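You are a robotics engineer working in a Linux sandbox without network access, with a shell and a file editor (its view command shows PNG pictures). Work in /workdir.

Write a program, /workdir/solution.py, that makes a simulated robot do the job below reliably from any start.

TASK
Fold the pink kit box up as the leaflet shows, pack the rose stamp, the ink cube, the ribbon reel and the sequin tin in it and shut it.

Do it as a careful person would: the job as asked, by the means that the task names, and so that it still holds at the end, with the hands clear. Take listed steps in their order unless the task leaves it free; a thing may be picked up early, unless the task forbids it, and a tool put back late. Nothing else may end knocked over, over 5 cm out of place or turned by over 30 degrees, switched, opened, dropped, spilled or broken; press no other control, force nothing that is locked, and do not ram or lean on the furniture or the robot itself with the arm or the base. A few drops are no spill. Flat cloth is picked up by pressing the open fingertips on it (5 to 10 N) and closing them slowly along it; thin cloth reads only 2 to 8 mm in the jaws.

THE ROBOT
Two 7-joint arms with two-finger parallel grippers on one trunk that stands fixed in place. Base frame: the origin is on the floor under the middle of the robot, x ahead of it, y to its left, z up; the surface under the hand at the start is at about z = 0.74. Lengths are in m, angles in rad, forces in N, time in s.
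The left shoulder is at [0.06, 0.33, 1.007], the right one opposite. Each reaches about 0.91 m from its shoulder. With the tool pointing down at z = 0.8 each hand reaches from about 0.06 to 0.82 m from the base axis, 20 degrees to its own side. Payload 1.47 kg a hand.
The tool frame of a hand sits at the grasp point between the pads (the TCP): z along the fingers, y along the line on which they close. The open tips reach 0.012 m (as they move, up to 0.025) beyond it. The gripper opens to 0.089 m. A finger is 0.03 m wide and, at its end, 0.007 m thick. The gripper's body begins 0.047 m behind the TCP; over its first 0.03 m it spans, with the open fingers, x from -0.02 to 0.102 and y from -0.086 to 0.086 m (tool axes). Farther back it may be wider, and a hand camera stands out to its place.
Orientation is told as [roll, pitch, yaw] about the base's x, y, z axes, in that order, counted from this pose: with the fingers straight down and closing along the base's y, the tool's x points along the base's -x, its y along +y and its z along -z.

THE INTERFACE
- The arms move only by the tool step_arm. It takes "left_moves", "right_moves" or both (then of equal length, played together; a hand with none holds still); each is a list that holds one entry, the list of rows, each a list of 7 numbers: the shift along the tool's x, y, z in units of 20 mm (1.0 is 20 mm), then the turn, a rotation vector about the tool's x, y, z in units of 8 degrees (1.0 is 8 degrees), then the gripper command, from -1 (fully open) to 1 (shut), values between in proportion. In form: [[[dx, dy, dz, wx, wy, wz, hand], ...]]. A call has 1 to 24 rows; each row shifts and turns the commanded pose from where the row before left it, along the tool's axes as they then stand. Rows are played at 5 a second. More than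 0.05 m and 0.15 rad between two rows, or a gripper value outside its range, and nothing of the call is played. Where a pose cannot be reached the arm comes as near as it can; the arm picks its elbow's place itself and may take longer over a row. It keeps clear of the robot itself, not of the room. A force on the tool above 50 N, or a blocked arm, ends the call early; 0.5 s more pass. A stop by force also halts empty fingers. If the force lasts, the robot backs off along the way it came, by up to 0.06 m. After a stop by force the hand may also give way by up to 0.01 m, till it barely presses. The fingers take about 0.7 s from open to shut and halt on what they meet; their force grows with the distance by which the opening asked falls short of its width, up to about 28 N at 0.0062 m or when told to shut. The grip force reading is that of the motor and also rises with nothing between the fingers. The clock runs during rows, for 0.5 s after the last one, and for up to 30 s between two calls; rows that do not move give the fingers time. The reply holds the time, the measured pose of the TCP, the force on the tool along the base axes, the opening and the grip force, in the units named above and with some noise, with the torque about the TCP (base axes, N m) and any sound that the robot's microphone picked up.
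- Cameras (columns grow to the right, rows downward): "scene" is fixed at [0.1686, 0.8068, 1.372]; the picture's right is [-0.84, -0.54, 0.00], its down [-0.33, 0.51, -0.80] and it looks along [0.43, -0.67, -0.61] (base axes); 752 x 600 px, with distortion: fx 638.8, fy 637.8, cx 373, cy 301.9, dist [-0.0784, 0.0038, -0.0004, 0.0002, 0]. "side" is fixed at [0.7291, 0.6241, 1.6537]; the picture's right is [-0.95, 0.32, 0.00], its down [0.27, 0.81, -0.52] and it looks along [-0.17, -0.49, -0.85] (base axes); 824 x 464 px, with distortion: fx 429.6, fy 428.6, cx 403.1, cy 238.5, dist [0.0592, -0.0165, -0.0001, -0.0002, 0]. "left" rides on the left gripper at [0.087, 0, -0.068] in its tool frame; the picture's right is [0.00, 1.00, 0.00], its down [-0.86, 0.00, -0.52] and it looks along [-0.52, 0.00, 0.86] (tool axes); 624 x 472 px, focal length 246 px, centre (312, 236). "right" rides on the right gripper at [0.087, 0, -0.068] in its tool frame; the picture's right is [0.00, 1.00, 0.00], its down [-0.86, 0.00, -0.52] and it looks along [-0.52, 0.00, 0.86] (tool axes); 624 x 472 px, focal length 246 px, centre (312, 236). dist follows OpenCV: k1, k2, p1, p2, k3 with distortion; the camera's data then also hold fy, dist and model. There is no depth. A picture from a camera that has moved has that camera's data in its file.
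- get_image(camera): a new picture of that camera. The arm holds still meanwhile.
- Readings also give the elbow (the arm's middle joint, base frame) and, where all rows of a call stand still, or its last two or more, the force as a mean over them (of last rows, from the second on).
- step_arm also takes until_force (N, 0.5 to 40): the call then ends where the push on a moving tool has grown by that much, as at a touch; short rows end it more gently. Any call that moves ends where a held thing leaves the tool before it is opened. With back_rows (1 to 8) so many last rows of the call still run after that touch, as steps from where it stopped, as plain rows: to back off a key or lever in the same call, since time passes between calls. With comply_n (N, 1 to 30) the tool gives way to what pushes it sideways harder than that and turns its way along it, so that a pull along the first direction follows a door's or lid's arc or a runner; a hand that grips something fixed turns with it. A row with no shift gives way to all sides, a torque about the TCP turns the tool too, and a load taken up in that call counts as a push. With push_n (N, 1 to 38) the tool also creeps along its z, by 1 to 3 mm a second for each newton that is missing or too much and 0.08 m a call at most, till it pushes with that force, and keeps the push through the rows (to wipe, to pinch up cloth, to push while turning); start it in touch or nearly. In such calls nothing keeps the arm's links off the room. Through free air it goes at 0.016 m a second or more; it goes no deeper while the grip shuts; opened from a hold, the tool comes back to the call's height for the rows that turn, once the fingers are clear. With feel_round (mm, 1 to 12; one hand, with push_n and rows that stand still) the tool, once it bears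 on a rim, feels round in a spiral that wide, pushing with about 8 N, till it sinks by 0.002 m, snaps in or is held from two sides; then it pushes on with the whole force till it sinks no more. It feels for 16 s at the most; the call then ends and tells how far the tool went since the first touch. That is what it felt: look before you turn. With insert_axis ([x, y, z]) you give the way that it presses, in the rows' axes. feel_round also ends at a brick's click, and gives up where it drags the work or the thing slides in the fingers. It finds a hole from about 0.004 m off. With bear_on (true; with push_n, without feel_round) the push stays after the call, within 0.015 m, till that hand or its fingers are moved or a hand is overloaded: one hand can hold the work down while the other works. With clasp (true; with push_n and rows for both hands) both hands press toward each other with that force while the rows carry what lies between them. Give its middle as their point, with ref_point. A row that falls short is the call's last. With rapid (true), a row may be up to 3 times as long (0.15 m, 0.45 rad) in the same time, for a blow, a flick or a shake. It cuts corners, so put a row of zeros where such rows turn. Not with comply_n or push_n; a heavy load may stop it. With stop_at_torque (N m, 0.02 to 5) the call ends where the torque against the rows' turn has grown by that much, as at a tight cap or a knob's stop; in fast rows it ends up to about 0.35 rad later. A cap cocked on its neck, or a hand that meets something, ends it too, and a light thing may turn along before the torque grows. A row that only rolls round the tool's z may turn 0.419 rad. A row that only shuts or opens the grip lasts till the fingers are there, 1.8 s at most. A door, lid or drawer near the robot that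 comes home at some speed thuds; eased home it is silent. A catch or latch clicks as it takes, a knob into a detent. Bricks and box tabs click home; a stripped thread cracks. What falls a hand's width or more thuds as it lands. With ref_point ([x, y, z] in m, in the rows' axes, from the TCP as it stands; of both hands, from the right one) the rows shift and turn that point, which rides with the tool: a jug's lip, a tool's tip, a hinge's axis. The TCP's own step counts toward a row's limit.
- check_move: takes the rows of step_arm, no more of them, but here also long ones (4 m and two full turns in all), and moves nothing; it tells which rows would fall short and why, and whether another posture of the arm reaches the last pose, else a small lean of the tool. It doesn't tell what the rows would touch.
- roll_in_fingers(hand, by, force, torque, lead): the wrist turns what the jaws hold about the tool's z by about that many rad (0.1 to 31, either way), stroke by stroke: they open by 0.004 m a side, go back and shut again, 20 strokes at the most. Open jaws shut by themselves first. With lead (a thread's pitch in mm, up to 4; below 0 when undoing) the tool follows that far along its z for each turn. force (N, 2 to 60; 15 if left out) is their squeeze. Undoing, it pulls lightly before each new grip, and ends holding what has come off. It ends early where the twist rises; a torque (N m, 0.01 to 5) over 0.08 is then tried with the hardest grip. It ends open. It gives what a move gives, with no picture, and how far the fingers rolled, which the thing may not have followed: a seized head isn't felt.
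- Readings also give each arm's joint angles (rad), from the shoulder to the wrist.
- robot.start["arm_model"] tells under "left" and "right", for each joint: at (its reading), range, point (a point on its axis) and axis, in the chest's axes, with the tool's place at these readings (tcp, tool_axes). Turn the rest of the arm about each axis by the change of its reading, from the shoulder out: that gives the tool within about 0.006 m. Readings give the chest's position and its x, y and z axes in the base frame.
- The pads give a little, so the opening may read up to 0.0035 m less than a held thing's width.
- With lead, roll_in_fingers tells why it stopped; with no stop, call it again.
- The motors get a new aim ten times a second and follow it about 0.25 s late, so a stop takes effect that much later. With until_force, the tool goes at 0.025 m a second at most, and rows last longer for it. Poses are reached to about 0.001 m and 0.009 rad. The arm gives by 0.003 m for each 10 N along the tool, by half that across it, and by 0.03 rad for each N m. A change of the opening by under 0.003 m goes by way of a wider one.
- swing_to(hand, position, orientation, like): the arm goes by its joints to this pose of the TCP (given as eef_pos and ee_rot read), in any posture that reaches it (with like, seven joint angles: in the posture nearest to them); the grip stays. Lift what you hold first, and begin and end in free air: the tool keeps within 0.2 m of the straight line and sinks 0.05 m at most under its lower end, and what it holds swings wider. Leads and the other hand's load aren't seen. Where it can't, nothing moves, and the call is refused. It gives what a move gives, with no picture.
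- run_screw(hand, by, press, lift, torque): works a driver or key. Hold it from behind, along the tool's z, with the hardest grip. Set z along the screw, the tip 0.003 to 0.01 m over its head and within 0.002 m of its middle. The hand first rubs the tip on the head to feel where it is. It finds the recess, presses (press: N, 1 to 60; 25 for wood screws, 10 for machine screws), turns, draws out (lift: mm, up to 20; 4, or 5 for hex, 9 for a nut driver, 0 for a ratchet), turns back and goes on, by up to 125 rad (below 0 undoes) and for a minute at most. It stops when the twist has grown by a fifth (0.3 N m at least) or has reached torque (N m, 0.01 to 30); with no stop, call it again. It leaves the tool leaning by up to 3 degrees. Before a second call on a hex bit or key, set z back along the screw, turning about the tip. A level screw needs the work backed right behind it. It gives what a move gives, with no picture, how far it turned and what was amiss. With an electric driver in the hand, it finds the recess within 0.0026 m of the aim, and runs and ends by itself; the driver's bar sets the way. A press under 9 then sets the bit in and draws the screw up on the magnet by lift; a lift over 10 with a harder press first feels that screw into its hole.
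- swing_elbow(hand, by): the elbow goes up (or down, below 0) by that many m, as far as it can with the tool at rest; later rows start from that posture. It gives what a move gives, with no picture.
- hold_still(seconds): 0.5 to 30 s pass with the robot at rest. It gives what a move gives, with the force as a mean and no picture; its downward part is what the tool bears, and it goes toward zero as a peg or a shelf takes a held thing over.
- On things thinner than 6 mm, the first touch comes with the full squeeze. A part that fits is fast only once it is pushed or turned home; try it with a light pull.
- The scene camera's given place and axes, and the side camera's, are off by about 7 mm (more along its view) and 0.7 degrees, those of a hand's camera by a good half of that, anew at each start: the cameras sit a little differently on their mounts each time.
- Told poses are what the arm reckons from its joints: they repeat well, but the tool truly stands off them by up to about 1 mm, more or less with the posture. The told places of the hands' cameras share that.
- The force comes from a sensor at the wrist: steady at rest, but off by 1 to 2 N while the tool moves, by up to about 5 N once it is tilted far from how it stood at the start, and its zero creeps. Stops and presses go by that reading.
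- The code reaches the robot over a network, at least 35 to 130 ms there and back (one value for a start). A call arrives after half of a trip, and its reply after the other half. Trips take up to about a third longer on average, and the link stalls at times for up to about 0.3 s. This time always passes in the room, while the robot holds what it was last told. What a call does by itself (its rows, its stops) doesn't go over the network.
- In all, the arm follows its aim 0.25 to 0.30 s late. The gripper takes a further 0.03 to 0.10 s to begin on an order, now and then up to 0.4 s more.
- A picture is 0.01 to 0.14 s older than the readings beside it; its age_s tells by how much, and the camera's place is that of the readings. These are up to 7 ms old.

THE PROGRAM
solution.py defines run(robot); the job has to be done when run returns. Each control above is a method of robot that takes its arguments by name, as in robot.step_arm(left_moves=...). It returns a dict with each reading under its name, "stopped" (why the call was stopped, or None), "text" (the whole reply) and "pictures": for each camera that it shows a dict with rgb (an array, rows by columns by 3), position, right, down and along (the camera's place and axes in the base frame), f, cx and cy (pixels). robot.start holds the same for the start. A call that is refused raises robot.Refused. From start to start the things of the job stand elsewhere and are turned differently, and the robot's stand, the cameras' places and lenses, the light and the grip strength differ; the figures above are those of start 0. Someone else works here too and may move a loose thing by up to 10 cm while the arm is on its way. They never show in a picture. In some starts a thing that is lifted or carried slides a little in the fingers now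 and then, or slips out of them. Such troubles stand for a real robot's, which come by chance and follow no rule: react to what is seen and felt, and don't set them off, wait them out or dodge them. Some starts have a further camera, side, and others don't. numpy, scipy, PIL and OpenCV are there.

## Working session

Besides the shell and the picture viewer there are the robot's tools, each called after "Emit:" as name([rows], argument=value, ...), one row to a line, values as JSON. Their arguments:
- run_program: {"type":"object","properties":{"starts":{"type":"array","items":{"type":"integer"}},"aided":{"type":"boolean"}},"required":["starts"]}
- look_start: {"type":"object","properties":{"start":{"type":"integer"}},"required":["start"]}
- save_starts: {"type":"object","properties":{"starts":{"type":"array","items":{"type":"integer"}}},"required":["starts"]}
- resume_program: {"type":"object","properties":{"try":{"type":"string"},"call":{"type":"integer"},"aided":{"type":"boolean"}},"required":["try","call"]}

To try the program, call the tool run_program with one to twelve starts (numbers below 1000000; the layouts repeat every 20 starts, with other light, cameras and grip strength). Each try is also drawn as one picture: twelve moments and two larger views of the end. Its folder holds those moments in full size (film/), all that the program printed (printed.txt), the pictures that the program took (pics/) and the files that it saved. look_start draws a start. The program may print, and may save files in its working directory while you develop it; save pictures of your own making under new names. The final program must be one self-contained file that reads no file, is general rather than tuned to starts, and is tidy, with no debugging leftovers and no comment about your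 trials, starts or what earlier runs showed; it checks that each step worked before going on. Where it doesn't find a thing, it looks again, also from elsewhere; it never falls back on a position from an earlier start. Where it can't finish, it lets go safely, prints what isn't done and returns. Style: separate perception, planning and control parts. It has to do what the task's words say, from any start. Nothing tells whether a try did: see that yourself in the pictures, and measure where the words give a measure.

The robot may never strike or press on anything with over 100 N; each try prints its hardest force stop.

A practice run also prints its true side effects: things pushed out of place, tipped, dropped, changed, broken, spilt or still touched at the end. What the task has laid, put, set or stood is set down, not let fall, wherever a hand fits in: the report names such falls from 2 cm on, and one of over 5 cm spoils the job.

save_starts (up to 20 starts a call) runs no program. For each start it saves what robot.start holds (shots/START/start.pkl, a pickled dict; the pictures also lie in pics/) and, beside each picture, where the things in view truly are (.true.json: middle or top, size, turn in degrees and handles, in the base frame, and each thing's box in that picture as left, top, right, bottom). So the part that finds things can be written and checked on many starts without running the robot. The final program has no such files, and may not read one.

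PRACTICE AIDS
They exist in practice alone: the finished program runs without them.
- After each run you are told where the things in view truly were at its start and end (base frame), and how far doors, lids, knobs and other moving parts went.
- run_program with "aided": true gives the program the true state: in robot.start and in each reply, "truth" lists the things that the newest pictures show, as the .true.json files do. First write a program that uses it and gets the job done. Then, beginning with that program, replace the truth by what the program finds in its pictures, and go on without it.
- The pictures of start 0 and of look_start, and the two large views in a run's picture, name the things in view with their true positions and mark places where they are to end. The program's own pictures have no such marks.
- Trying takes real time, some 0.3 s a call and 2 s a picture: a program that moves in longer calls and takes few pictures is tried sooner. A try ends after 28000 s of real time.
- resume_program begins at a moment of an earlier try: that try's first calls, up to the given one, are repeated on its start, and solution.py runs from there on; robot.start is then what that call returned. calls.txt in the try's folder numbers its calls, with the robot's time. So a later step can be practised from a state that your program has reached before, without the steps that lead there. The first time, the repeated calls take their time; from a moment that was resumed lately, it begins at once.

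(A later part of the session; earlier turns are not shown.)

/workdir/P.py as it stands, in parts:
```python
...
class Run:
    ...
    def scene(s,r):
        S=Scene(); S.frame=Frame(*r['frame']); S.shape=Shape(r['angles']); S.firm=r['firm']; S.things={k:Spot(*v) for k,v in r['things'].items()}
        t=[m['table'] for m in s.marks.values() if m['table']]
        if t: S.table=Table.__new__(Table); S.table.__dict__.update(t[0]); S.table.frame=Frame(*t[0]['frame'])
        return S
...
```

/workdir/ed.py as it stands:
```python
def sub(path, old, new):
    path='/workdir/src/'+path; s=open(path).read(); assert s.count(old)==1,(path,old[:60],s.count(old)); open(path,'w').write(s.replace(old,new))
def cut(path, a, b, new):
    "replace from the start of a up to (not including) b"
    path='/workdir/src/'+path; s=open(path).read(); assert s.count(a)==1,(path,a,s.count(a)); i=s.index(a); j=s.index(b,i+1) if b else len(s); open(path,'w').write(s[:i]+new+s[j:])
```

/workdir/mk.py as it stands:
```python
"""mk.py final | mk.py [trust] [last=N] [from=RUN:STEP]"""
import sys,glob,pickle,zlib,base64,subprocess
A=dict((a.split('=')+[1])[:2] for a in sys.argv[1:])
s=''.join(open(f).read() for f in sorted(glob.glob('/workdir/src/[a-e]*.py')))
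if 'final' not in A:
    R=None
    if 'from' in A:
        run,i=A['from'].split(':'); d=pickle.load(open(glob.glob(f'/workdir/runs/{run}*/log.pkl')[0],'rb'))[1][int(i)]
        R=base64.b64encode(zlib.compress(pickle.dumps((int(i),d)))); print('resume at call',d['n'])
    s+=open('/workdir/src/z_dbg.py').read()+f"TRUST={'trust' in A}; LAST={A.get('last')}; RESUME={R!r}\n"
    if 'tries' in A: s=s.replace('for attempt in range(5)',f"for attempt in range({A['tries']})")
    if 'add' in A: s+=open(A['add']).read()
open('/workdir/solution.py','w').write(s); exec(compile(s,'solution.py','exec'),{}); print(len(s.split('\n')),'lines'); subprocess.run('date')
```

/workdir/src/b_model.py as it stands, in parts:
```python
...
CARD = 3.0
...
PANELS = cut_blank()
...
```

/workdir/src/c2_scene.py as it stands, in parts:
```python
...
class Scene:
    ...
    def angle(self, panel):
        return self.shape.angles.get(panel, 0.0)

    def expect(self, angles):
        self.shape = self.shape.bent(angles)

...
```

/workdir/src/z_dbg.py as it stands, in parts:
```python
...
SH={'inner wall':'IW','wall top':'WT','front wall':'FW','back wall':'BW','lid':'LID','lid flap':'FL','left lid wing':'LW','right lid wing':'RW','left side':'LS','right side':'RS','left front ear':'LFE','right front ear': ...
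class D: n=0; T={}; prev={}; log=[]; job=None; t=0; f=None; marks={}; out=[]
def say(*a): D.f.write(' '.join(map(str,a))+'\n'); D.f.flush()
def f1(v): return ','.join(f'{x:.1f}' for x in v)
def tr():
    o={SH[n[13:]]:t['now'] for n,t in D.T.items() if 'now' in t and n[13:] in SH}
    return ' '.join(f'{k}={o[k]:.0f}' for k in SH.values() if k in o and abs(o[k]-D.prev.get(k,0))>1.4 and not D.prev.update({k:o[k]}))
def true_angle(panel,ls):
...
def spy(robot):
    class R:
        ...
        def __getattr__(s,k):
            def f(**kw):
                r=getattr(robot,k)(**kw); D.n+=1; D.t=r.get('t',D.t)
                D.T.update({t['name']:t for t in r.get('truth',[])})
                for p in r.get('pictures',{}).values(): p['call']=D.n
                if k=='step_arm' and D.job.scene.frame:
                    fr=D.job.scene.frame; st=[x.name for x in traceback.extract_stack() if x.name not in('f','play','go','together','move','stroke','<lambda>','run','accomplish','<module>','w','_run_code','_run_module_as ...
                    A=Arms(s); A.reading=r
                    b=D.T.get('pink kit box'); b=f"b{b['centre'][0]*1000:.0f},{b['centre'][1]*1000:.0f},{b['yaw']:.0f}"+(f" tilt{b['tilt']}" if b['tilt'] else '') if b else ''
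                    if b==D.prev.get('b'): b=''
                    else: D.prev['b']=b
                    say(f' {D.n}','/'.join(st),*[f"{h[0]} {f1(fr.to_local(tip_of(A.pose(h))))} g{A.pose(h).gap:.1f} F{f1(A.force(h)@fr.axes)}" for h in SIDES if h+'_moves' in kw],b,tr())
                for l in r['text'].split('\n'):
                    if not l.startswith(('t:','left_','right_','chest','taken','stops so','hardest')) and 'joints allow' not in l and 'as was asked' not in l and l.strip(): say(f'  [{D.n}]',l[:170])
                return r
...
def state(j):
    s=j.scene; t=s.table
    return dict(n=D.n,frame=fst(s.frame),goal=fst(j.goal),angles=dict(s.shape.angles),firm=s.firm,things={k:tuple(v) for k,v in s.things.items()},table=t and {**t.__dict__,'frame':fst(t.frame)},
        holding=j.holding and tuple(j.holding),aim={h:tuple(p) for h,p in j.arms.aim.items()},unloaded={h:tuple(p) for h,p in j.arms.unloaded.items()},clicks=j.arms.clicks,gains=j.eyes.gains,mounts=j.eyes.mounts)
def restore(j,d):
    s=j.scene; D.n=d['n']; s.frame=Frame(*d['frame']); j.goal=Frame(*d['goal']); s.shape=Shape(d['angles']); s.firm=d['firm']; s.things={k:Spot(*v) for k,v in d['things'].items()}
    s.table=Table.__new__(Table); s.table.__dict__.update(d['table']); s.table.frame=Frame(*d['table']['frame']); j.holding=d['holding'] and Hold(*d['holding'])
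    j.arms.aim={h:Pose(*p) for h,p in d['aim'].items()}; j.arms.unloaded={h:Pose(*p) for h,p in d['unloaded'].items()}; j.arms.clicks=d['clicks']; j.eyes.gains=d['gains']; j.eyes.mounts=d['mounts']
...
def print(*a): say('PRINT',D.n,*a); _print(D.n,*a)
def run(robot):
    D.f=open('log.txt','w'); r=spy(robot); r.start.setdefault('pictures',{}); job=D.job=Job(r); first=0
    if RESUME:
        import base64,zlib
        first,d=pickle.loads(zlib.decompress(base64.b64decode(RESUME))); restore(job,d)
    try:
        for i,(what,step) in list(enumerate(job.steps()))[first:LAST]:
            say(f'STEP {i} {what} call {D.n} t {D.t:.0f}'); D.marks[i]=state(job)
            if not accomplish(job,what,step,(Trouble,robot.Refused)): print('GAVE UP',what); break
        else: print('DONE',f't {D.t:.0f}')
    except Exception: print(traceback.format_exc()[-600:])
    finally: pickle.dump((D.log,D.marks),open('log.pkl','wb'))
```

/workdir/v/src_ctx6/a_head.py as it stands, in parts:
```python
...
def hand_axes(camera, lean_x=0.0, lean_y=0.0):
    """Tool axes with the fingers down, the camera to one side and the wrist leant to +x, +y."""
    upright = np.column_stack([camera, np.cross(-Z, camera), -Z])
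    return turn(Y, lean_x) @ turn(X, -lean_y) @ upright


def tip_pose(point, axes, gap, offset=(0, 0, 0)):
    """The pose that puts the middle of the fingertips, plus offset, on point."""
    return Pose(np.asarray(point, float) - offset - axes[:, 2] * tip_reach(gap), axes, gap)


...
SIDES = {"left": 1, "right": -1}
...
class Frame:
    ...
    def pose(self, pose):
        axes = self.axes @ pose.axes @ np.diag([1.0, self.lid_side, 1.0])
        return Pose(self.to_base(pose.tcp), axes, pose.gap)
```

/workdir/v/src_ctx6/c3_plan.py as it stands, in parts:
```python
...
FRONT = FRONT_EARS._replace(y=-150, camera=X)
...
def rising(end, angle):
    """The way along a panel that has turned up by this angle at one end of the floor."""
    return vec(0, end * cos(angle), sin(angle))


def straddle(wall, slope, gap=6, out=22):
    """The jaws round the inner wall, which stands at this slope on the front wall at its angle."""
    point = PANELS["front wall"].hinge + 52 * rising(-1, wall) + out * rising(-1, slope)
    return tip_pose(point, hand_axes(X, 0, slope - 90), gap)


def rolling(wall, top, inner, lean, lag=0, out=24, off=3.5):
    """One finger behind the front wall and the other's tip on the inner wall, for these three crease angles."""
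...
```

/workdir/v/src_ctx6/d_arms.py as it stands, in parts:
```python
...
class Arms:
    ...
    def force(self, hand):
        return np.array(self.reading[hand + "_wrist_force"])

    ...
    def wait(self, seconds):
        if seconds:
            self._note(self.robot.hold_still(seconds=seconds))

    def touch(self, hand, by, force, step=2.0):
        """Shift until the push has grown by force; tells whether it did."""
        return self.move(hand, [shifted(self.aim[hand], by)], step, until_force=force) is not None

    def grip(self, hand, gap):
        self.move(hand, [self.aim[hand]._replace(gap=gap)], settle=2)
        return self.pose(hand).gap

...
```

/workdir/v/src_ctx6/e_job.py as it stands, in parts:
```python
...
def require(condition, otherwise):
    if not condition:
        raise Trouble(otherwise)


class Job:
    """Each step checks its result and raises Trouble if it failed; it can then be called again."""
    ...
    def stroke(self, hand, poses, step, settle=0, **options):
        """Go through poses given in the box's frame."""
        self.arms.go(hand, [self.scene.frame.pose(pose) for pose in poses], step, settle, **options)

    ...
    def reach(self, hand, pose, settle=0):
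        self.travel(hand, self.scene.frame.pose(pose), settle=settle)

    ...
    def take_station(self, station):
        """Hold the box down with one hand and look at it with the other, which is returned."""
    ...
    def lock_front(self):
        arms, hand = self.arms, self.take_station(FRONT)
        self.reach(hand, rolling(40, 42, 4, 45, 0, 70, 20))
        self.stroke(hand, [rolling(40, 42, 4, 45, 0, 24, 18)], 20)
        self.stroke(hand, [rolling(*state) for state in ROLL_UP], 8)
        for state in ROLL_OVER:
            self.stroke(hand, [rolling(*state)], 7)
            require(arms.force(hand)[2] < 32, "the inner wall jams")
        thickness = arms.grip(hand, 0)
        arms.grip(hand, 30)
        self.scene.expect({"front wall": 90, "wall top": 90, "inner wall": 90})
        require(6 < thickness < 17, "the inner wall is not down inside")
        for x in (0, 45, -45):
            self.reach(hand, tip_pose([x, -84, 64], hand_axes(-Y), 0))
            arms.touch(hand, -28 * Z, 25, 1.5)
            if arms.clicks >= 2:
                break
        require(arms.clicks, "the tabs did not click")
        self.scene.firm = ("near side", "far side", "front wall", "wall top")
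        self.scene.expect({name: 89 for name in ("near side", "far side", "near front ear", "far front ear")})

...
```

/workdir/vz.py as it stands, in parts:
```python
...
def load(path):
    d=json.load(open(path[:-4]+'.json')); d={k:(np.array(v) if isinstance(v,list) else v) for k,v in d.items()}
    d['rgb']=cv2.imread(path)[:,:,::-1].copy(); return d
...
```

View /workdir/runs/047_start49/film.png

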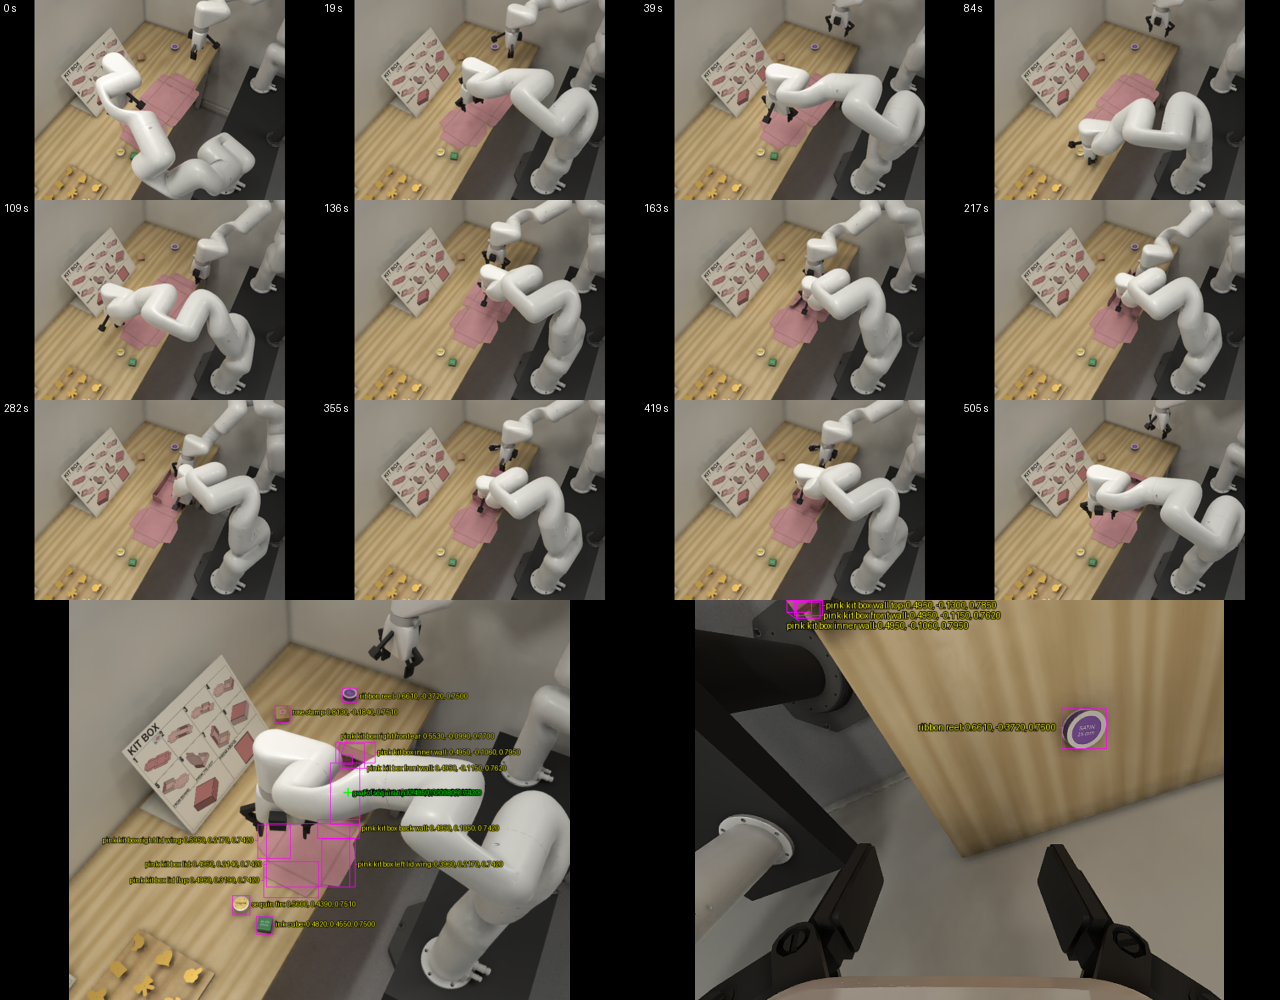

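```bash
cd /workdir && cat > v/ed1.py <<'EOF'
from ed import *
s=open('mk.py').read()
a=s.index("        run,i=A['from']"); b=s.index("    s+=open('/workdir/src/z_dbg")
s=s[:a]+'''        L=[]
        for e in A['from'].split(','):
            run,i=e.split(':')
            for f in sorted(glob.glob(f'/workdir/runs/{run}*/log.pkl')):
                d=pickle.load(open(f,'rb'))[1].get(int(i))
                if d: L.append((int(i),d)); print(f.split('/')[-2],'resume at call',d['n'])
        R=base64.b64encode(zlib.compress(pickle.dumps(L)))
'''+s[b:]
open('mk.py','w').write(s)
sub('z_dbg.py',"first,d=pickle.loads(zlib.decompress(base64.b64decode(RESUME))); restore(job,d)",
 "first,d=min(pickle.loads(zlib.decompress(base64.b64decode(RESUME))),key=lambda e:abs(e[1]['t']-robot.start['t']) if 't' in e[1] else min(np.linalg.norm(e[1]['aim'][h][0]-job.arms.pose(h).tcp) for h in SIDES)); restore(job,d)")
sub('z_dbg.py',"return dict(n=D.n,frame","return dict(n=D.n,t=D.t,frame")
sub('z_dbg.py',"""return ' '.join(f'{k}={o[k]:.0f}' for k in SH.values() if k in o and abs(o[k]-D.prev.get(k,0))>1.4""","""return ' '.join(f'{k}={o[k]:.{int(k in FINE)}f}' for k in SH.values() if k in o and abs(o[k]-D.prev.get(k,0))>(0.25 if k in FINE else 1.4)""")
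sub('z_dbg.py',"class D:","FINE=()\nclass D:")
sub('z_dbg.py',"                for l in r['text']","""                if k!='get_image': D.el.write(f"{D.n} {k} "+' '.join(f"{h[0]} {f1(1000*np.array(r[h+'_eef_pos']))} yaw {np.degrees(r[h+'_ee_rot'][2]):.0f} el {f1(1000*np.array(r[h+'_elbow']))} q {f1(r[h+'_joint angles'])}" for h in SIDES)+'\\n'); D.el.flush()
                for l in r['text']""")
sub('z_dbg.py',"D.f=open('log.txt','w');","D.f=open('log.txt','w'); D.el=open('elbow.txt','w');")
EOF
./py v/ed1.py
cat > x1.py <<'EOF'
FINE=('IW','WT','FW')
ROLL_UP = [(48, 42, 4, 45, 5), (56, 48, 6, 45, 5), (65, 56, 8, 45, 5), (74, 66, 11, 45, 2), (83, 62, 9, 45, -1), (90, 58, 8, 45, -5)]
ROLL_OVER = [(90, 75, 12, 45, -6), (90, 88, 20, 40, -7), (90, 85, 45, 28, -8), (90, 85, 60, 12, -7, 28), (90, 85, 68, -4, -2, 34)]
def raise_front(self):
    hand = self.take_station(FRONT)
    wall = self.scene.angle("front wall")
    slope = wall + 54
    self.reach(hand, straddle(wall, slope - 4, 30, 76), settle=1)
    self.stroke(hand, [straddle(wall, slope - 4, 30, 31), straddle(wall, slope - 2, 20), straddle(wall, slope, 8)], 12, 1)
    require(0.8 < self.arms.grip(hand, 0) < 8, "the inner wall is not in the jaws")
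    for angles in ((20, 66), (45, 82), (70, 100), (91, 116)): self.stroke(hand, [straddle(*angles, 0)], 10)
    self.arms.wait(8)
    self.stroke(hand, [straddle(70, 104, 0), straddle(50, 92, 0)], 12)
    self.arms.grip(hand, 25)
    self.stroke(hand, [straddle(50, 92, 25, 71)], 20)
    self.scene.expect({"front wall": 45})
def lock_front(self):
    arms, hand = self.arms, self.take_station(FRONT)
    self.reach(hand, rolling(44, 42, 4, 45, 0, 70, 20))
    self.stroke(hand, [rolling(44, 42, 4, 45, 0, 24, 18)], 20)
    for state in ROLL_UP+ROLL_OVER:
        self.stroke(hand, [rolling(*state)], 7)
        require(arms.force(hand)[2] < 32, "the inner wall jams")
    for gap, lean in ((17, 0), (13.5, 3), (10, 5)):
        self.stroke(hand, [tip_pose([0, -89 + gap / 2, 21], hand_axes(X, 0, -lean), gap)], 7, 1)
    self.stroke(hand, [tip_pose([0, -89 + 5, 20], hand_axes(X, 0, 0), 10)], 7, 1)
    self.stroke(hand, [tip_pose([0, -89 + 5, 14], hand_axes(X, 0, 0), 10)], 1, 1)
    arms.grip(hand, 30)
    self.scene.expect({"front wall": 90, "wall top": 90, "inner wall": 90})
    self.reach(hand, tip_pose([0, -84, 64], hand_axes(-Y), 0))
    arms.touch(hand, -28 * Z, 25, 1.5)
Job.raise_front, Job.lock_front = raise_front, lock_front
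def cf(self, f=Job.crease_front):
    with suppress(Trouble): f(self)
Job.crease_front=cf
EOF
./py mk.py tries=1 last=11 from=047_start50:9,047_start57:8 add=x1.py
```

```text
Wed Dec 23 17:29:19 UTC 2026
047_start50 resume at call 216
047_start57 resume at call 162
1703 lines
```

Emit:
resume_program(try="047_start50", call=216, aided=true)

```text
start 50: the program ran to its end; ended at 501 s after 38 calls; force stops 0; side effects: kit box is still touched; kit box inner is still touched; picture: runs/048_start50/film.png
truly, at the start (base frame, m): pink kit box middle [0.601, -0.088, 0.741], turned 13.0 degrees; rose stamp middle [0.845, -0.311, 0.751], turned 9.0 degrees; pink kit box inside top [0.601, -0.086, 0.743], turned 13.0 degrees; ink cube middle [0.471, 0.322, 0.75], turned 133.0 degrees; ribbon reel middle [0.562, -0.433, 0.75], turned 44.0 degrees; sequin tin middle [0.797, 0.29, 0.751], turned -170.0 degrees; pink kit box lid flap middle [0.527, 0.233, 0.741], turned to 0.0 degrees (shut 90.0, open 0.0); pink kit box right lid wing middle [0.647, 0.156, 0.741], turned to 0.0 degrees (shut 90.0, open 0.0); pink kit box lid middle [0.55, 0.13, 0.741], turned to 0.0 degrees (shut 90.0, open 0.0); pink kit box left lid wing middle [0.453, 0.111, 0.741], turned to 0.0 degrees (shut 90.0, open 0.0); pink kit box left side middle [0.494, -0.113, 0.741], turned to 0.0 degrees (shut 90.0, open 0.0); pink kit box left front ear middle [0.52, -0.225, 0.741], turned to -0.0 degrees (shut 90.0, open 0.0); pink kit box right back ear middle [0.682, 0.048, 0.741], turned to 0.0 degrees (shut 90.0, open 0.0); pink kit box back wall middle [0.575, 0.024, 0.741], turned to -0.0 degrees (shut 90.0, open 0.0); pink kit box left back ear middle [0.469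, -0.001, 0.741], turned to 0.0 degrees (shut 90.0, open 0.0); pink kit box front wall middle [0.627, -0.2, 0.741], turned to -0.0 degrees (shut 90.0, open 0.0)
truly, at the end (base frame, m): pink kit box middle [0.492, -0.081, 0.741], turned -1.0 degrees; rose stamp middle [0.845, -0.311, 0.751], turned 9.0 degrees; pink kit box inside top [0.492, -0.079, 0.743], turned -1.0 degrees; ink cube middle [0.486, 0.345, 0.75], turned 133.0 degrees; ribbon reel middle [0.562, -0.433, 0.75], turned 44.0 degrees; sequin tin middle [0.797, 0.29, 0.751], turned -170.0 degrees; pink kit box inner wall middle [0.491, -0.178, 0.79], turned to 57.0 degrees (shut 90.0, open 0.0); pink kit box wall top middle [0.491, -0.204, 0.782], turned to 64.6 degrees (shut 90.0, open 0.0); pink kit box front wall middle [0.491, -0.188, 0.76], turned to 46.7 degrees (shut 90.0, open 0.0); pink kit box left back ear middle [0.437, 0.008, 0.767], turned to 83.6 degrees (shut 90.0, open 0.0); pink kit box back wall middle [0.493, 0.034, 0.742], turned to 0.4 degrees (shut 90.0, open 0.0); pink kit box right back ear middle [0.548, 0.007, 0.767], turned to 83.8 degrees (shut 90.0, open 0.0); pink kit box right front ear middle [0.546, -0.168, 0.767], turned to 88.0 degrees (shut 90.0, open 0.0); pink kit box left front ear middle [0.436, -0.167, 0.767], turned to 87.9 degrees (shut 90.0, open 0.0); pink kit box left side middle [0.408, -0.08, 0.767], turned to 90.3 degrees (shut 90.0, open 0.0); pink kit box right side middle [0.576, -0.082, 0.767], turned to 90.3 degrees (shut 90.0, open 0.0)
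truly, parts that move: pink kit box lid flap turns from 90 (shut) to 0 (open) degrees: 0 at the start, 0 to 0 on the way, 0 at the end; pink kit box right lid wing turns from 90 (shut) to 0 (open) degrees: 0 at the start, 0 to 0 on the way, 0 at the end; pink kit box lid turns from 90 (shut) to 0 (open) degrees: 0 at the start, -0.4 to 0.1 on the way, -0.2 at the end; pink kit box left lid wing turns from 90 (shut) to 0 (open) degrees: 0 at the start, 0 to 0 on the way, -0 at the end; pink kit box left side turns from 90 (shut) to 0 (open) degrees: 0 at the start, 0 to 146.6 on the way, 90.3 at the end; pink kit box left front ear turns from 90 (shut) to 0 (open) degrees: -0 at the start, -27.9 to 160.2 on the way, 87.9 at the end; pink kit box right back ear turns from 90 (shut) to 0 (open) degrees: 0 at the start, -14.3 to 159.6 on the way, 83.8 at the end; pink kit box back wall turns from 90 (shut) to 0 (open) degrees: -0 at the start, -0.1 to 0.5 on the way, 0.4 at the end
254 DONE t 501
```

Emit:
resume_program(try="047_start57", call=162, aided=true)

```text
start 57: the program ran to its end; ended at 415 s after 53 calls; force stops 0; side effects: kit box is still touched; kit box inner is still touched; picture: runs/049_start57/film.png
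truly, at the start (base frame, m): pink kit box middle [0.567, -0.015, 0.741], turned -174.0 degrees; rose stamp middle [0.541, -0.428, 0.751], turned 18.0 degrees; pink kit box inside top [0.568, -0.017, 0.743], turned -174.0 degrees; ink cube middle [0.54, 0.239, 0.75], turned 62.0 degrees; ribbon reel middle [0.455, -0.435, 0.75], turned -65.0 degrees; sequin tin middle [0.557, 0.35, 0.751], turned -29.0 degrees; pink kit box right front ear middle [0.447, 0.088, 0.741], turned to -0.0 degrees (shut 90.0, open 0.0); pink kit box inner wall middle [0.55, 0.156, 0.741], turned to 0.0 degrees (shut 90.0, open 0.0); pink kit box wall top middle [0.553, 0.128, 0.741], turned to -0.0 degrees (shut 90.0, open 0.0); pink kit box right back ear middle [0.47, -0.14, 0.741], turned to 0.0 degrees (shut 90.0, open 0.0); pink kit box front wall middle [0.556, 0.099, 0.741], turned to -0.0 degrees (shut 90.0, open 0.0); pink kit box right lid wing middle [0.492, -0.252, 0.741], turned to 0.0 degrees (shut 90.0, open 0.0); pink kit box right side middle [0.458, -0.026, 0.741], turned to 0.0 degrees (shut 90.0, open 0.0); pink kit box lid middle [0.591, -0.238, 0.741], turned to 0.0 degrees (shut 90.0, open 0.0); pink kit box back wall middle [0.579, -0.129, 0.741], turned to -0.0 degrees (shut 90.0, open 0.0); pink kit box left front ear middle [0.664, 0.111, 0.741], turned to -0.0 degrees (shut 90.0, open 0.0)
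truly, at the end (base frame, m): pink kit box middle [0.442, 0.012, 0.741], turned 180.0 degrees; rose stamp middle [0.541, -0.428, 0.751], turned 18.0 degrees; pink kit box inside top [0.442, 0.01, 0.743], turned 180.0 degrees; ink cube middle [0.587, 0.272, 0.75], turned 60.0 degrees; ribbon reel middle [0.455, -0.435, 0.75], turned -65.0 degrees; sequin tin middle [0.557, 0.35, 0.751], turned -29.0 degrees; pink kit box inner wall middle [0.443, 0.108, 0.79], turned to 57.9 degrees (shut 90.0, open 0.0); pink kit box wall top middle [0.443, 0.134, 0.782], turned to 63.7 degrees (shut 90.0, open 0.0); pink kit box front wall middle [0.443, 0.118, 0.76], turned to 47.5 degrees (shut 90.0, open 0.0); pink kit box right back ear middle [0.387, -0.076, 0.767], turned to 86.3 degrees (shut 90.0, open 0.0); pink kit box left back ear middle [0.498, -0.077, 0.767], turned to 83.8 degrees (shut 90.0, open 0.0); pink kit box back wall middle [0.442, -0.103, 0.742], turned to 0.4 degrees (shut 90.0, open 0.0); pink kit box left front ear middle [0.497, 0.098, 0.767], turned to 88.7 degrees (shut 90.0, open 0.0); pink kit box right front ear middle [0.388, 0.098, 0.767], turned to 88.5 degrees (shut 90.0, open 0.0); pink kit box right side middle [0.359, 0.012, 0.767], turned to 90.3 degrees (shut 90.0, open 0.0); pink kit box left side middle [0.526, 0.011, 0.767], turned to 90.2 degrees (shut 90.0, open 0.0)
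truly, parts that move: pink kit box right front ear turns from 90 (shut) to 0 (open) degrees: -0 at the start, -27.9 to 159.4 on the way, 88.5 at the end; pink kit box inner wall turns from 90 (shut) to 0 (open) degrees: 0 at the start, -1.7 to 73.9 on the way, 57.9 at the end; pink kit box wall top turns from 90 (shut) to 0 (open) degrees: -0 at the start, -0.9 to 97.8 on the way, 63.7 at the end; pink kit box right back ear turns from 90 (shut) to 0 (open) degrees: 0 at the start, -27.9 to 159.6 on the way, 86.3 at the end; pink kit box front wall turns from 90 (shut) to 0 (open) degrees: -0 at the start, -0.1 to 90.6 on the way, 47.5 at the end; pink kit box right lid wing turns from 90 (shut) to 0 (open) degrees: 0 at the start, 0 to 0 on the way, 0 at the end; pink kit box right side turns from 90 (shut) to 0 (open) degrees: 0 at the start, 0 to 146.4 on the way, 90.3 at the end; pink kit box lid turns from 90 (shut) to 0 (open) degrees: 0 at the start, -0.4 to 0.1 on the way, -0.2 at the end
215 DONE t 415
```

```bash
cd /workdir; ./lg 048 9 99; ./lg 049 9 99
```

```text
STEP 9 raise the front wall call 216 t 0
F219 q0.68 err -0.2,-1.9,-0.2 
 221 raise_front r -0.8,-154.3,18.6 g7.7 F-0.1,0.3,-0.3 b492,-81,0 
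 222 grip r -0.7,-153.3,19.0 g3.3 F0.1,3.1,0.1  IW=4.0 WT=49.2 FW=-0.0
 223 raise_front r -1.1,-147.1,36.2 g2.9 F1.9,3.3,-5.1 b491,-81,-1 IW=2.4 WT=46.6 FW=16.4
 224 raise_front r -1.2,-130.1,57.6 g2.9 F-1.0,-1.0,-2.4  IW=-0.3 WT=40.6 FW=41.7
 225 raise_front r -0.7,-104.8,70.6 g2.9 F-0.5,-1.5,-3.7  IW=-1.8 WT=35.0 FW=66.6 LFE=86 RFE=86
 226 raise_front r -0.4,-80.5,72.5 g2.9 F-0.4,-2.5,-0.9  IW=-2.9 WT=31.5 FW=87.4 RS=83 LFE=89 RFE=89
 228 raise_front r -0.9,-121.7,62.4 g3.3 F2.4,-0.2,0.3 b492,-81,-1 IW=-0.1 WT=43.6 FW=48.4 LFE=84 RFE=83
 229 grip r -0.4,-122.5,62.2 g24.9 F-0.0,0.6,-0.5  
 230 raise_front r -0.3,-120.7,112.1 g24.9 F0.2,0.5,-0.2  
STEP 10 roll the inner wall over and lock it call 230 t 465
F233 q0.25 err -0.2,-3.4,0.6 
 235 lock_front r -0.9,-150.1,61.7 g9.7 F-0.1,0.1,-0.2  
 236 lock_front r -0.6,-136.4,58.4 g25.5 F-0.3,0.2,-0.3  
 237 lock_front r -1.6,-124.0,60.9 g28.4 F-0.2,-0.1,-0.1  IW=0.9 WT=49.0 FW=55.9
 238 lock_front r -0.9,-109.1,60.1 g32.3 F0.0,-0.3,0.6  IW=1.8 WT=56.1 FW=65.2 LS=85 LFE=86 RFE=85
 239 lock_front r -0.5,-93.4,55.6 g34.8 F0.2,-0.2,1.7  IW=3.7 WT=66.8 FW=73.8 RFE=86
 240 lock_front r -0.8,-84.9,55.0 g34.3 F-0.4,-0.8,0.5  FW=79.9 LFE=88
 241 lock_front r -0.4,-77.5,55.3 g32.8 F-1.3,-2.6,1.6  IW=3.2 WT=56.4 FW=90.5 LFE=95 RFE=98
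 242 lock_front r -0.3,-75.1,44.1 g40.0 F-1.7,-1.7,4.1  IW=6.5 WT=73.6 LS=86 RS=86 LFE=97
 243 lock_front r 0.1,-75.2,37.4 g37.6 F-1.5,-1.6,5.9  IW=12.8 WT=86.3 LS=89 RS=89
 244 lock_front r 0.2,-77.3,34.7 g28.8 F-1.6,-1.9,6.2  IW=24.1 WT=97.7 FW=89.1 LFE=91 RFE=91
 245 lock_front r 0.4,-78.3,31.2 g24.4 F-0.4,-2.3,5.3  IW=42.3 FW=89.4
 246 lock_front r 0.0,-78.7,26.8 g26.0 F-0.3,0.1,3.1  IW=51.3
 247 lock_front r 0.1,-80.5,25.0 g19.6 F-2.1,-0.7,9.4  IW=61.7 WT=96.8 LFE=90 RFE=90
 248 lock_front r 0.5,-81.1,24.6 g19.1 F-1.4,1.7,8.0  IW=63.2 WT=96.4 FW=88.8
 249 lock_front r 0.3,-81.6,24.8 g18.0 F-0.7,2.6,8.5  IW=71.3 WT=90.7
 250 lock_front r 0.3,-81.8,25.3 g18.0 F-3.1,0.3,11.3  
 251 lock_front r 0.4,-81.8,25.2 g18.0 F-9.9,-2.4,24.3  IW=72.2 WT=90.1
 252 grip r -0.2,-81.5,26.1 g30.4 F-1.2,1.8,1.4  IW=62.8 WT=86.3 FW=87.9
 254 touch r 0.2,-83.6,56.1 g0.0 F-0.9,1.2,3.3  IW=57.0 WT=64.6 LS=90 RS=90 LFE=88 RFE=88
PRINT 254 DONE t 501
STEP 9 raise the front wall call 176 t 349
F179 q0.72 err 0.4,1.2,0.0 
 181 raise_front l 0.9,-153.4,19.6 g8.4 F0.6,0.5,-0.4  
 182 grip l 0.8,-153.0,20.0 g3.3 F1.9,3.1,-0.2  IW=4.7 WT=48.1 FW=0.6
 183 raise_front l 0.3,-146.7,37.3 g2.9 F1.0,1.5,-4.1  IW=3.0 WT=45.6 FW=17.3
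 184 raise_front l 0.2,-129.8,58.5 g2.9 F-1.8,-0.8,-3.5 b442,12,180 IW=0.6 WT=39.2 FW=42.3
 185 raise_front l 0.4,-104.0,71.3 g2.9 F0.0,-1.5,-4.5  IW=-0.8 WT=33.1 FW=67.7 LFE=86 RFE=87
 186 raise_front l 0.4,-79.7,73.2 g2.9 F0.5,-2.4,-2.0  IW=-1.7 WT=29.2 FW=88.6 LS=83 LFE=90 RFE=89
 188 raise_front l 0.8,-121.3,63.3 g3.3 F2.4,0.6,-0.1 b442,11,180 IW=0.6 WT=41.9 FW=49.3 LFE=83 RFE=84
 189 grip l 0.5,-121.2,63.1 g24.9 F0.5,0.3,-0.1  
 190 raise_front l 0.9,-120.0,112.4 g24.9 F0.2,0.5,-0.1  
STEP 10 roll the inner wall over and lock it call 190 t 376
F193 q0.33 err 0.4,0.9,0.2 
 195 lock_front l 0.9,-149.3,62.9 g8.8 F0.3,0.4,0.1  
 196 lock_front l 0.7,-135.6,59.7 g25.3 F0.1,0.7,-0.2  
 197 lock_front l 0.6,-123.4,62.1 g27.9 F0.6,0.5,-0.3  IW=2.3 WT=48.4 FW=55.9 RS=85
 198 lock_front l 1.4,-108.2,61.4 g32.8 F0.1,0.1,0.0  IW=3.5 WT=56.2 FW=64.6 RFE=86
 199 lock_front l 1.0,-92.8,55.8 g34.1 F1.0,-0.1,1.4  IW=5.5 WT=68.6 FW=72.1 LFE=86
 200 lock_front l 1.4,-84.3,55.4 g34.3 F0.0,-0.3,0.9  WT=65.8 FW=80.0 LFE=88 RFE=88
 201 lock_front l 1.5,-77.4,56.0 g32.3 F0.9,-1.9,1.6  IW=4.5 WT=55.1 FW=90.3 LFE=98 RFE=95
 202 lock_front l 1.6,-74.7,44.7 g40.5 F-0.1,-0.7,4.2  IW=8.8 WT=70.4 FW=90.6 LS=85 RFE=97
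 203 lock_front l 1.7,-75.4,40.3 g36.7 F1.0,-0.3,3.5  WT=84.2 LS=89 RS=89 LFE=94 RFE=94
  [203] stopped in row 1 (left hand): the held thing left the tool; the commanded pose is now the measured one
 204 lock_front l 1.2,-74.7,35.7 g37.2 F1.2,-0.8,5.4  IW=12.5 WT=90.9
 205 lock_front l 1.4,-77.2,33.3 g27.5 F1.1,-2.4,6.1 b442,11,180 IW=29.3 WT=97.8 FW=89.6 LS=90 RS=90 LFE=92 RFE=92
 206 lock_front l 1.2,-77.7,30.1 g24.4 F0.1,-1.9,5.9  IW=44.1 FW=90.0
 207 lock_front l -0.2,-78.6,24.9 g25.5 F-0.9,-0.0,3.6  IW=53.0 FW=90.5 LFE=90 RFE=90
 208 lock_front l 0.0,-79.9,23.9 g20.5 F-2.1,-0.5,10.8  IW=60.5 WT=97.2 FW=90.0
 209 lock_front l 0.2,-81.0,23.5 g19.6 F-1.6,0.6,9.7  IW=63.5 WT=96.3 FW=88.8
 210 lock_front l 0.1,-81.5,24.2 g18.0 F-2.3,1.9,10.0  IW=72.9 WT=89.6
 211 lock_front l 0.0,-81.8,24.5 g18.0 F-2.9,-0.8,12.1  IW=73.2
 212 lock_front l 0.2,-81.9,24.4 g18.0 F-9.0,-4.4,27.0  IW=73.9 WT=89.0
 213 grip l -0.0,-81.3,25.2 g30.8 F0.6,2.9,0.8  IW=65.4 WT=84.8 FW=87.9
 215 touch l -0.2,-82.6,56.0 g0.0 F-0.3,1.4,4.3  IW=57.9 WT=63.7 LS=90 RS=90 LFE=89 RFE=88
PRINT 215 DONE t 415
```

```bash
cd /workdir && python3 - <<'EOF'
s=open('x1.py').read()
a=s.index("    for gap, lean in ((17"); b=s.index("    arms.grip(hand, 30)")
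s=s[:a]+'''    for state in SQ:
        self.stroke(hand, [squeezing(*state)], 3, 1)
'''+s[b:]
s=s.replace(", (90, 85, 68, -4, -2, 34)]","]").replace("    for state in ROLL_UP+ROLL_OVER:","    self.stroke(hand, [rolling(*state) for state in ROLL_UP], 8)\n    for state in ROLL_OVER:")
s+='''
def squeezing(wall, gap, height, press=1.5):
    point = PANELS["front wall"].hinge + height * rising(-1, wall) + ((gap - CARD) / 2 + press) * rising(-1, wall + 90)
    return tip_pose(point, hand_axes(X, 0, wall - 90), gap)
SQ=[(90,28,18),(90,29,11),(88,25,12),(84,21,13),(82,17,14),(86,13,14),(90,13,13),(90,9.5,9),(90,9.5,5)]
'''
open('x1.py','w').write(s)
EOF
./py mk.py tries=1 last=11 from=047_start50:9 add=x1.py
```

```text
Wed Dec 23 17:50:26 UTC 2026
047_start50 resume at call 216
1707 lines
```

Emit:
resume_program(try="047_start50", call=216, aided=true)

```text
start 50: the program ran to its end; ended at 502 s after 37 calls; force stops 0; side effects: kit box is still touched; kit box inner is still touched; picture: runs/050_start50/film.png
truly, at the start (base frame, m): pink kit box middle [0.601, -0.088, 0.741], turned 13.0 degrees; rose stamp middle [0.845, -0.311, 0.751], turned 9.0 degrees; pink kit box inside top [0.601, -0.086, 0.743], turned 13.0 degrees; ink cube middle [0.471, 0.322, 0.75], turned 133.0 degrees; ribbon reel middle [0.562, -0.433, 0.75], turned 44.0 degrees; sequin tin middle [0.797, 0.29, 0.751], turned -170.0 degrees; pink kit box lid flap middle [0.527, 0.233, 0.741], turned to 0.0 degrees (shut 90.0, open 0.0); pink kit box right lid wing middle [0.647, 0.156, 0.741], turned to 0.0 degrees (shut 90.0, open 0.0); pink kit box lid middle [0.55, 0.13, 0.741], turned to 0.0 degrees (shut 90.0, open 0.0); pink kit box left lid wing middle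 [0.453, 0.111, 0.741], turned to 0.0 degrees (shut 90.0, open 0.0); pink kit box left side middle [0.494, -0.113, 0.741], turned to 0.0 degrees (shut 90.0, open 0.0); pink kit box left front ear middle [0.52, -0.225, 0.741], turned to -0.0 degrees (shut 90.0, open 0.0); pink kit box right back ear middle [0.682, 0.048, 0.741], turned to 0.0 degrees (shut 90.0, open 0.0); pink kit box back wall middle [0.575, 0.024, 0.741], turned to -0.0 degrees (shut 90.0, open 0.0); pink kit box left back ear middle [0.469, -0.001, 0.741], turned to 0.0 degrees (shut 90.0, open 0.0); pink kit box front wall middle [0.627, -0.2, 0.741], turned to -0.0 degrees (shut 90.0, open 0.0)
truly, at the end (base frame, m): pink kit box middle [0.491, -0.079, 0.741], turned -6.0 degrees; rose stamp middle [0.845, -0.311, 0.751], turned 9.0 degrees; pink kit box inside top [0.491, -0.077, 0.743], turned -6.0 degrees; ink cube middle [0.486, 0.345, 0.75], turned 133.0 degrees; ribbon reel middle [0.562, -0.433, 0.75], turned 44.0 degrees; sequin tin middle [0.797, 0.29, 0.751], turned -170.0 degrees; pink kit box inner wall middle [0.479, -0.189, 0.781], turned to 54.6 degrees (shut 90.0, open 0.0); pink kit box right front ear middle [0.536, -0.169, 0.767], turned to 91.2 degrees (shut 90.0, open 0.0); pink kit box left back ear middle [0.445, 0.016, 0.767], turned to 83.6 degrees (shut 90.0, open 0.0); pink kit box front wall middle [0.478, -0.19, 0.752], turned to 25.1 degrees (shut 90.0, open 0.0); pink kit box wall top middle [0.476, -0.212, 0.767], turned to 75.0 degrees (shut 90.0, open 0.0); pink kit box right back ear middle [0.556, 0.004, 0.767], turned to 83.7 degrees (shut 90.0, open 0.0); pink kit box back wall middle [0.503, 0.035, 0.741], turned to 0.2 degrees (shut 90.0, open 0.0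); pink kit box left front ear middle [0.427, -0.158, 0.767], turned to 89.1 degrees (shut 90.0, open 0.0); pink kit box left side middle [0.407, -0.069, 0.767], turned to 90.7 degrees (shut 90.0, open 0.0); pink kit box right side middle [0.574, -0.088, 0.767], turned to 89.7 degrees (shut 90.0, open 0.0)
truly, parts that move: pink kit box lid flap turns from 90 (shut) to 0 (open) degrees: 0 at the start, 0 to 0 on the way, 0 at the end; pink kit box right lid wing turns from 90 (shut) to 0 (open) degrees: 0 at the start, 0 to 0 on the way, 0 at the end; pink kit box lid turns from 90 (shut) to 0 (open) degrees: 0 at the start, 0 to 0 on the way, 0 at the end; pink kit box left lid wing turns from 90 (shut) to 0 (open) degrees: 0 at the start, 0 to 0 on the way, 0 at the end; pink kit box left side turns from 90 (shut) to 0 (open) degrees: 0 at the start, 0 to 90.7 on the way, 90.7 at the end; pink kit box left front ear turns from 90 (shut) to 0 (open) degrees: -0 at the start, -0 to 95.8 on the way, 89.1 at the end; pink kit box right back ear turns from 90 (shut) to 0 (open) degrees: 0 at the start, 0 to 83.8 on the way, 83.7 at the end; pink kit box back wall turns from 90 (shut) to 0 (open) degrees: -0 at the start, -0 to 0.5 on the way, 0.2 at the end
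253 DONE t 502
```

```bash
cd /workdir; ./lg 050 10 99
```

```text
STEP 10 roll the inner wall over and lock it call 230 t 465
F233 q0.23 err 0.2,-1.7,0.6 
 235 lock_front r -1.1,-149.8,61.7 g9.7 F-0.5,-0.1,0.1  
 236 lock_front r -0.4,-78.0,54.9 g32.3 F0.1,-2.1,0.2  IW=3.1 WT=57.6 FW=90.0 LS=85 LFE=94 RFE=97
 237 lock_front r -0.5,-75.5,44.0 g40.5 F-0.2,-1.0,3.9  IW=6.8 WT=74.0 FW=89.6 LS=86 RS=86 LFE=96
 238 lock_front r -1.1,-76.1,43.1 g40.5 F-0.2,-0.2,0.0  IW=5.3 WT=76.5 FW=90.2 LS=88 RS=88 LFE=92 RFE=94
  [238] stopped in row 1 (right hand): the held thing left the tool; the commanded pose is now the measured one
 239 lock_front r 0.5,-75.0,36.5 g37.6 F-1.8,-1.6,4.3  IW=9.7 WT=91.2 FW=90.5 RS=90
 240 lock_front r 0.9,-77.3,34.8 g29.3 F-1.8,-2.8,4.7  IW=23.2 WT=97.6 FW=89.1 LS=90 LFE=90 RFE=91
 241 lock_front r 1.1,-78.1,31.0 g24.4 F-2.8,-3.0,6.0  IW=42.4 FW=89.5
 242 lock_front r 1.7,-76.2,22.1 g28.4 F-0.8,-3.0,6.4  IW=49.3 FW=90.2
 243 lock_front r 1.6,-75.1,14.6 g30.4 F-0.6,-2.9,5.7  IW=52.4
 244 lock_front r 1.3,-77.0,14.3 g26.0 F2.5,-2.1,1.4  IW=58.1 WT=97.1
 245 lock_front r 1.3,-79.2,14.7 g22.9 F2.2,-0.7,-2.1  IW=62.9 WT=96.6 FW=88.8
 246 lock_front r 1.1,-79.7,15.3 g22.4 F3.7,4.3,-4.6  IW=63.9 WT=95.9
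 247 lock_front r 0.5,-79.6,15.9 g22.0 F2.5,3.3,-0.4 b491,-81,-1 IW=65.4 WT=94.9
 248 lock_front r 0.7,-80.0,16.4 g22.0 F-0.5,1.7,3.2  IW=66.3 WT=94.3
 249 lock_front r 0.8,-80.0,16.4 g21.6 F-4.6,2.5,14.4  IW=67.1 WT=93.6
 250 lock_front r 0.8,-80.1,16.4 g21.6 F-8.0,1.1,20.7  IW=67.9 WT=93.1
 251 grip r 0.5,-79.7,17.1 g30.4 F0.5,2.8,-0.3  IW=68.6 WT=85.4 FW=88.2
 253 touch r 1.2,-83.5,52.0 g0.0 F-0.2,0.7,3.1  IW=54.6 WT=75.0 FW=25.1 LS=91 RS=90 LFE=89 RFE=91
PRINT 253 DONE t 502
```

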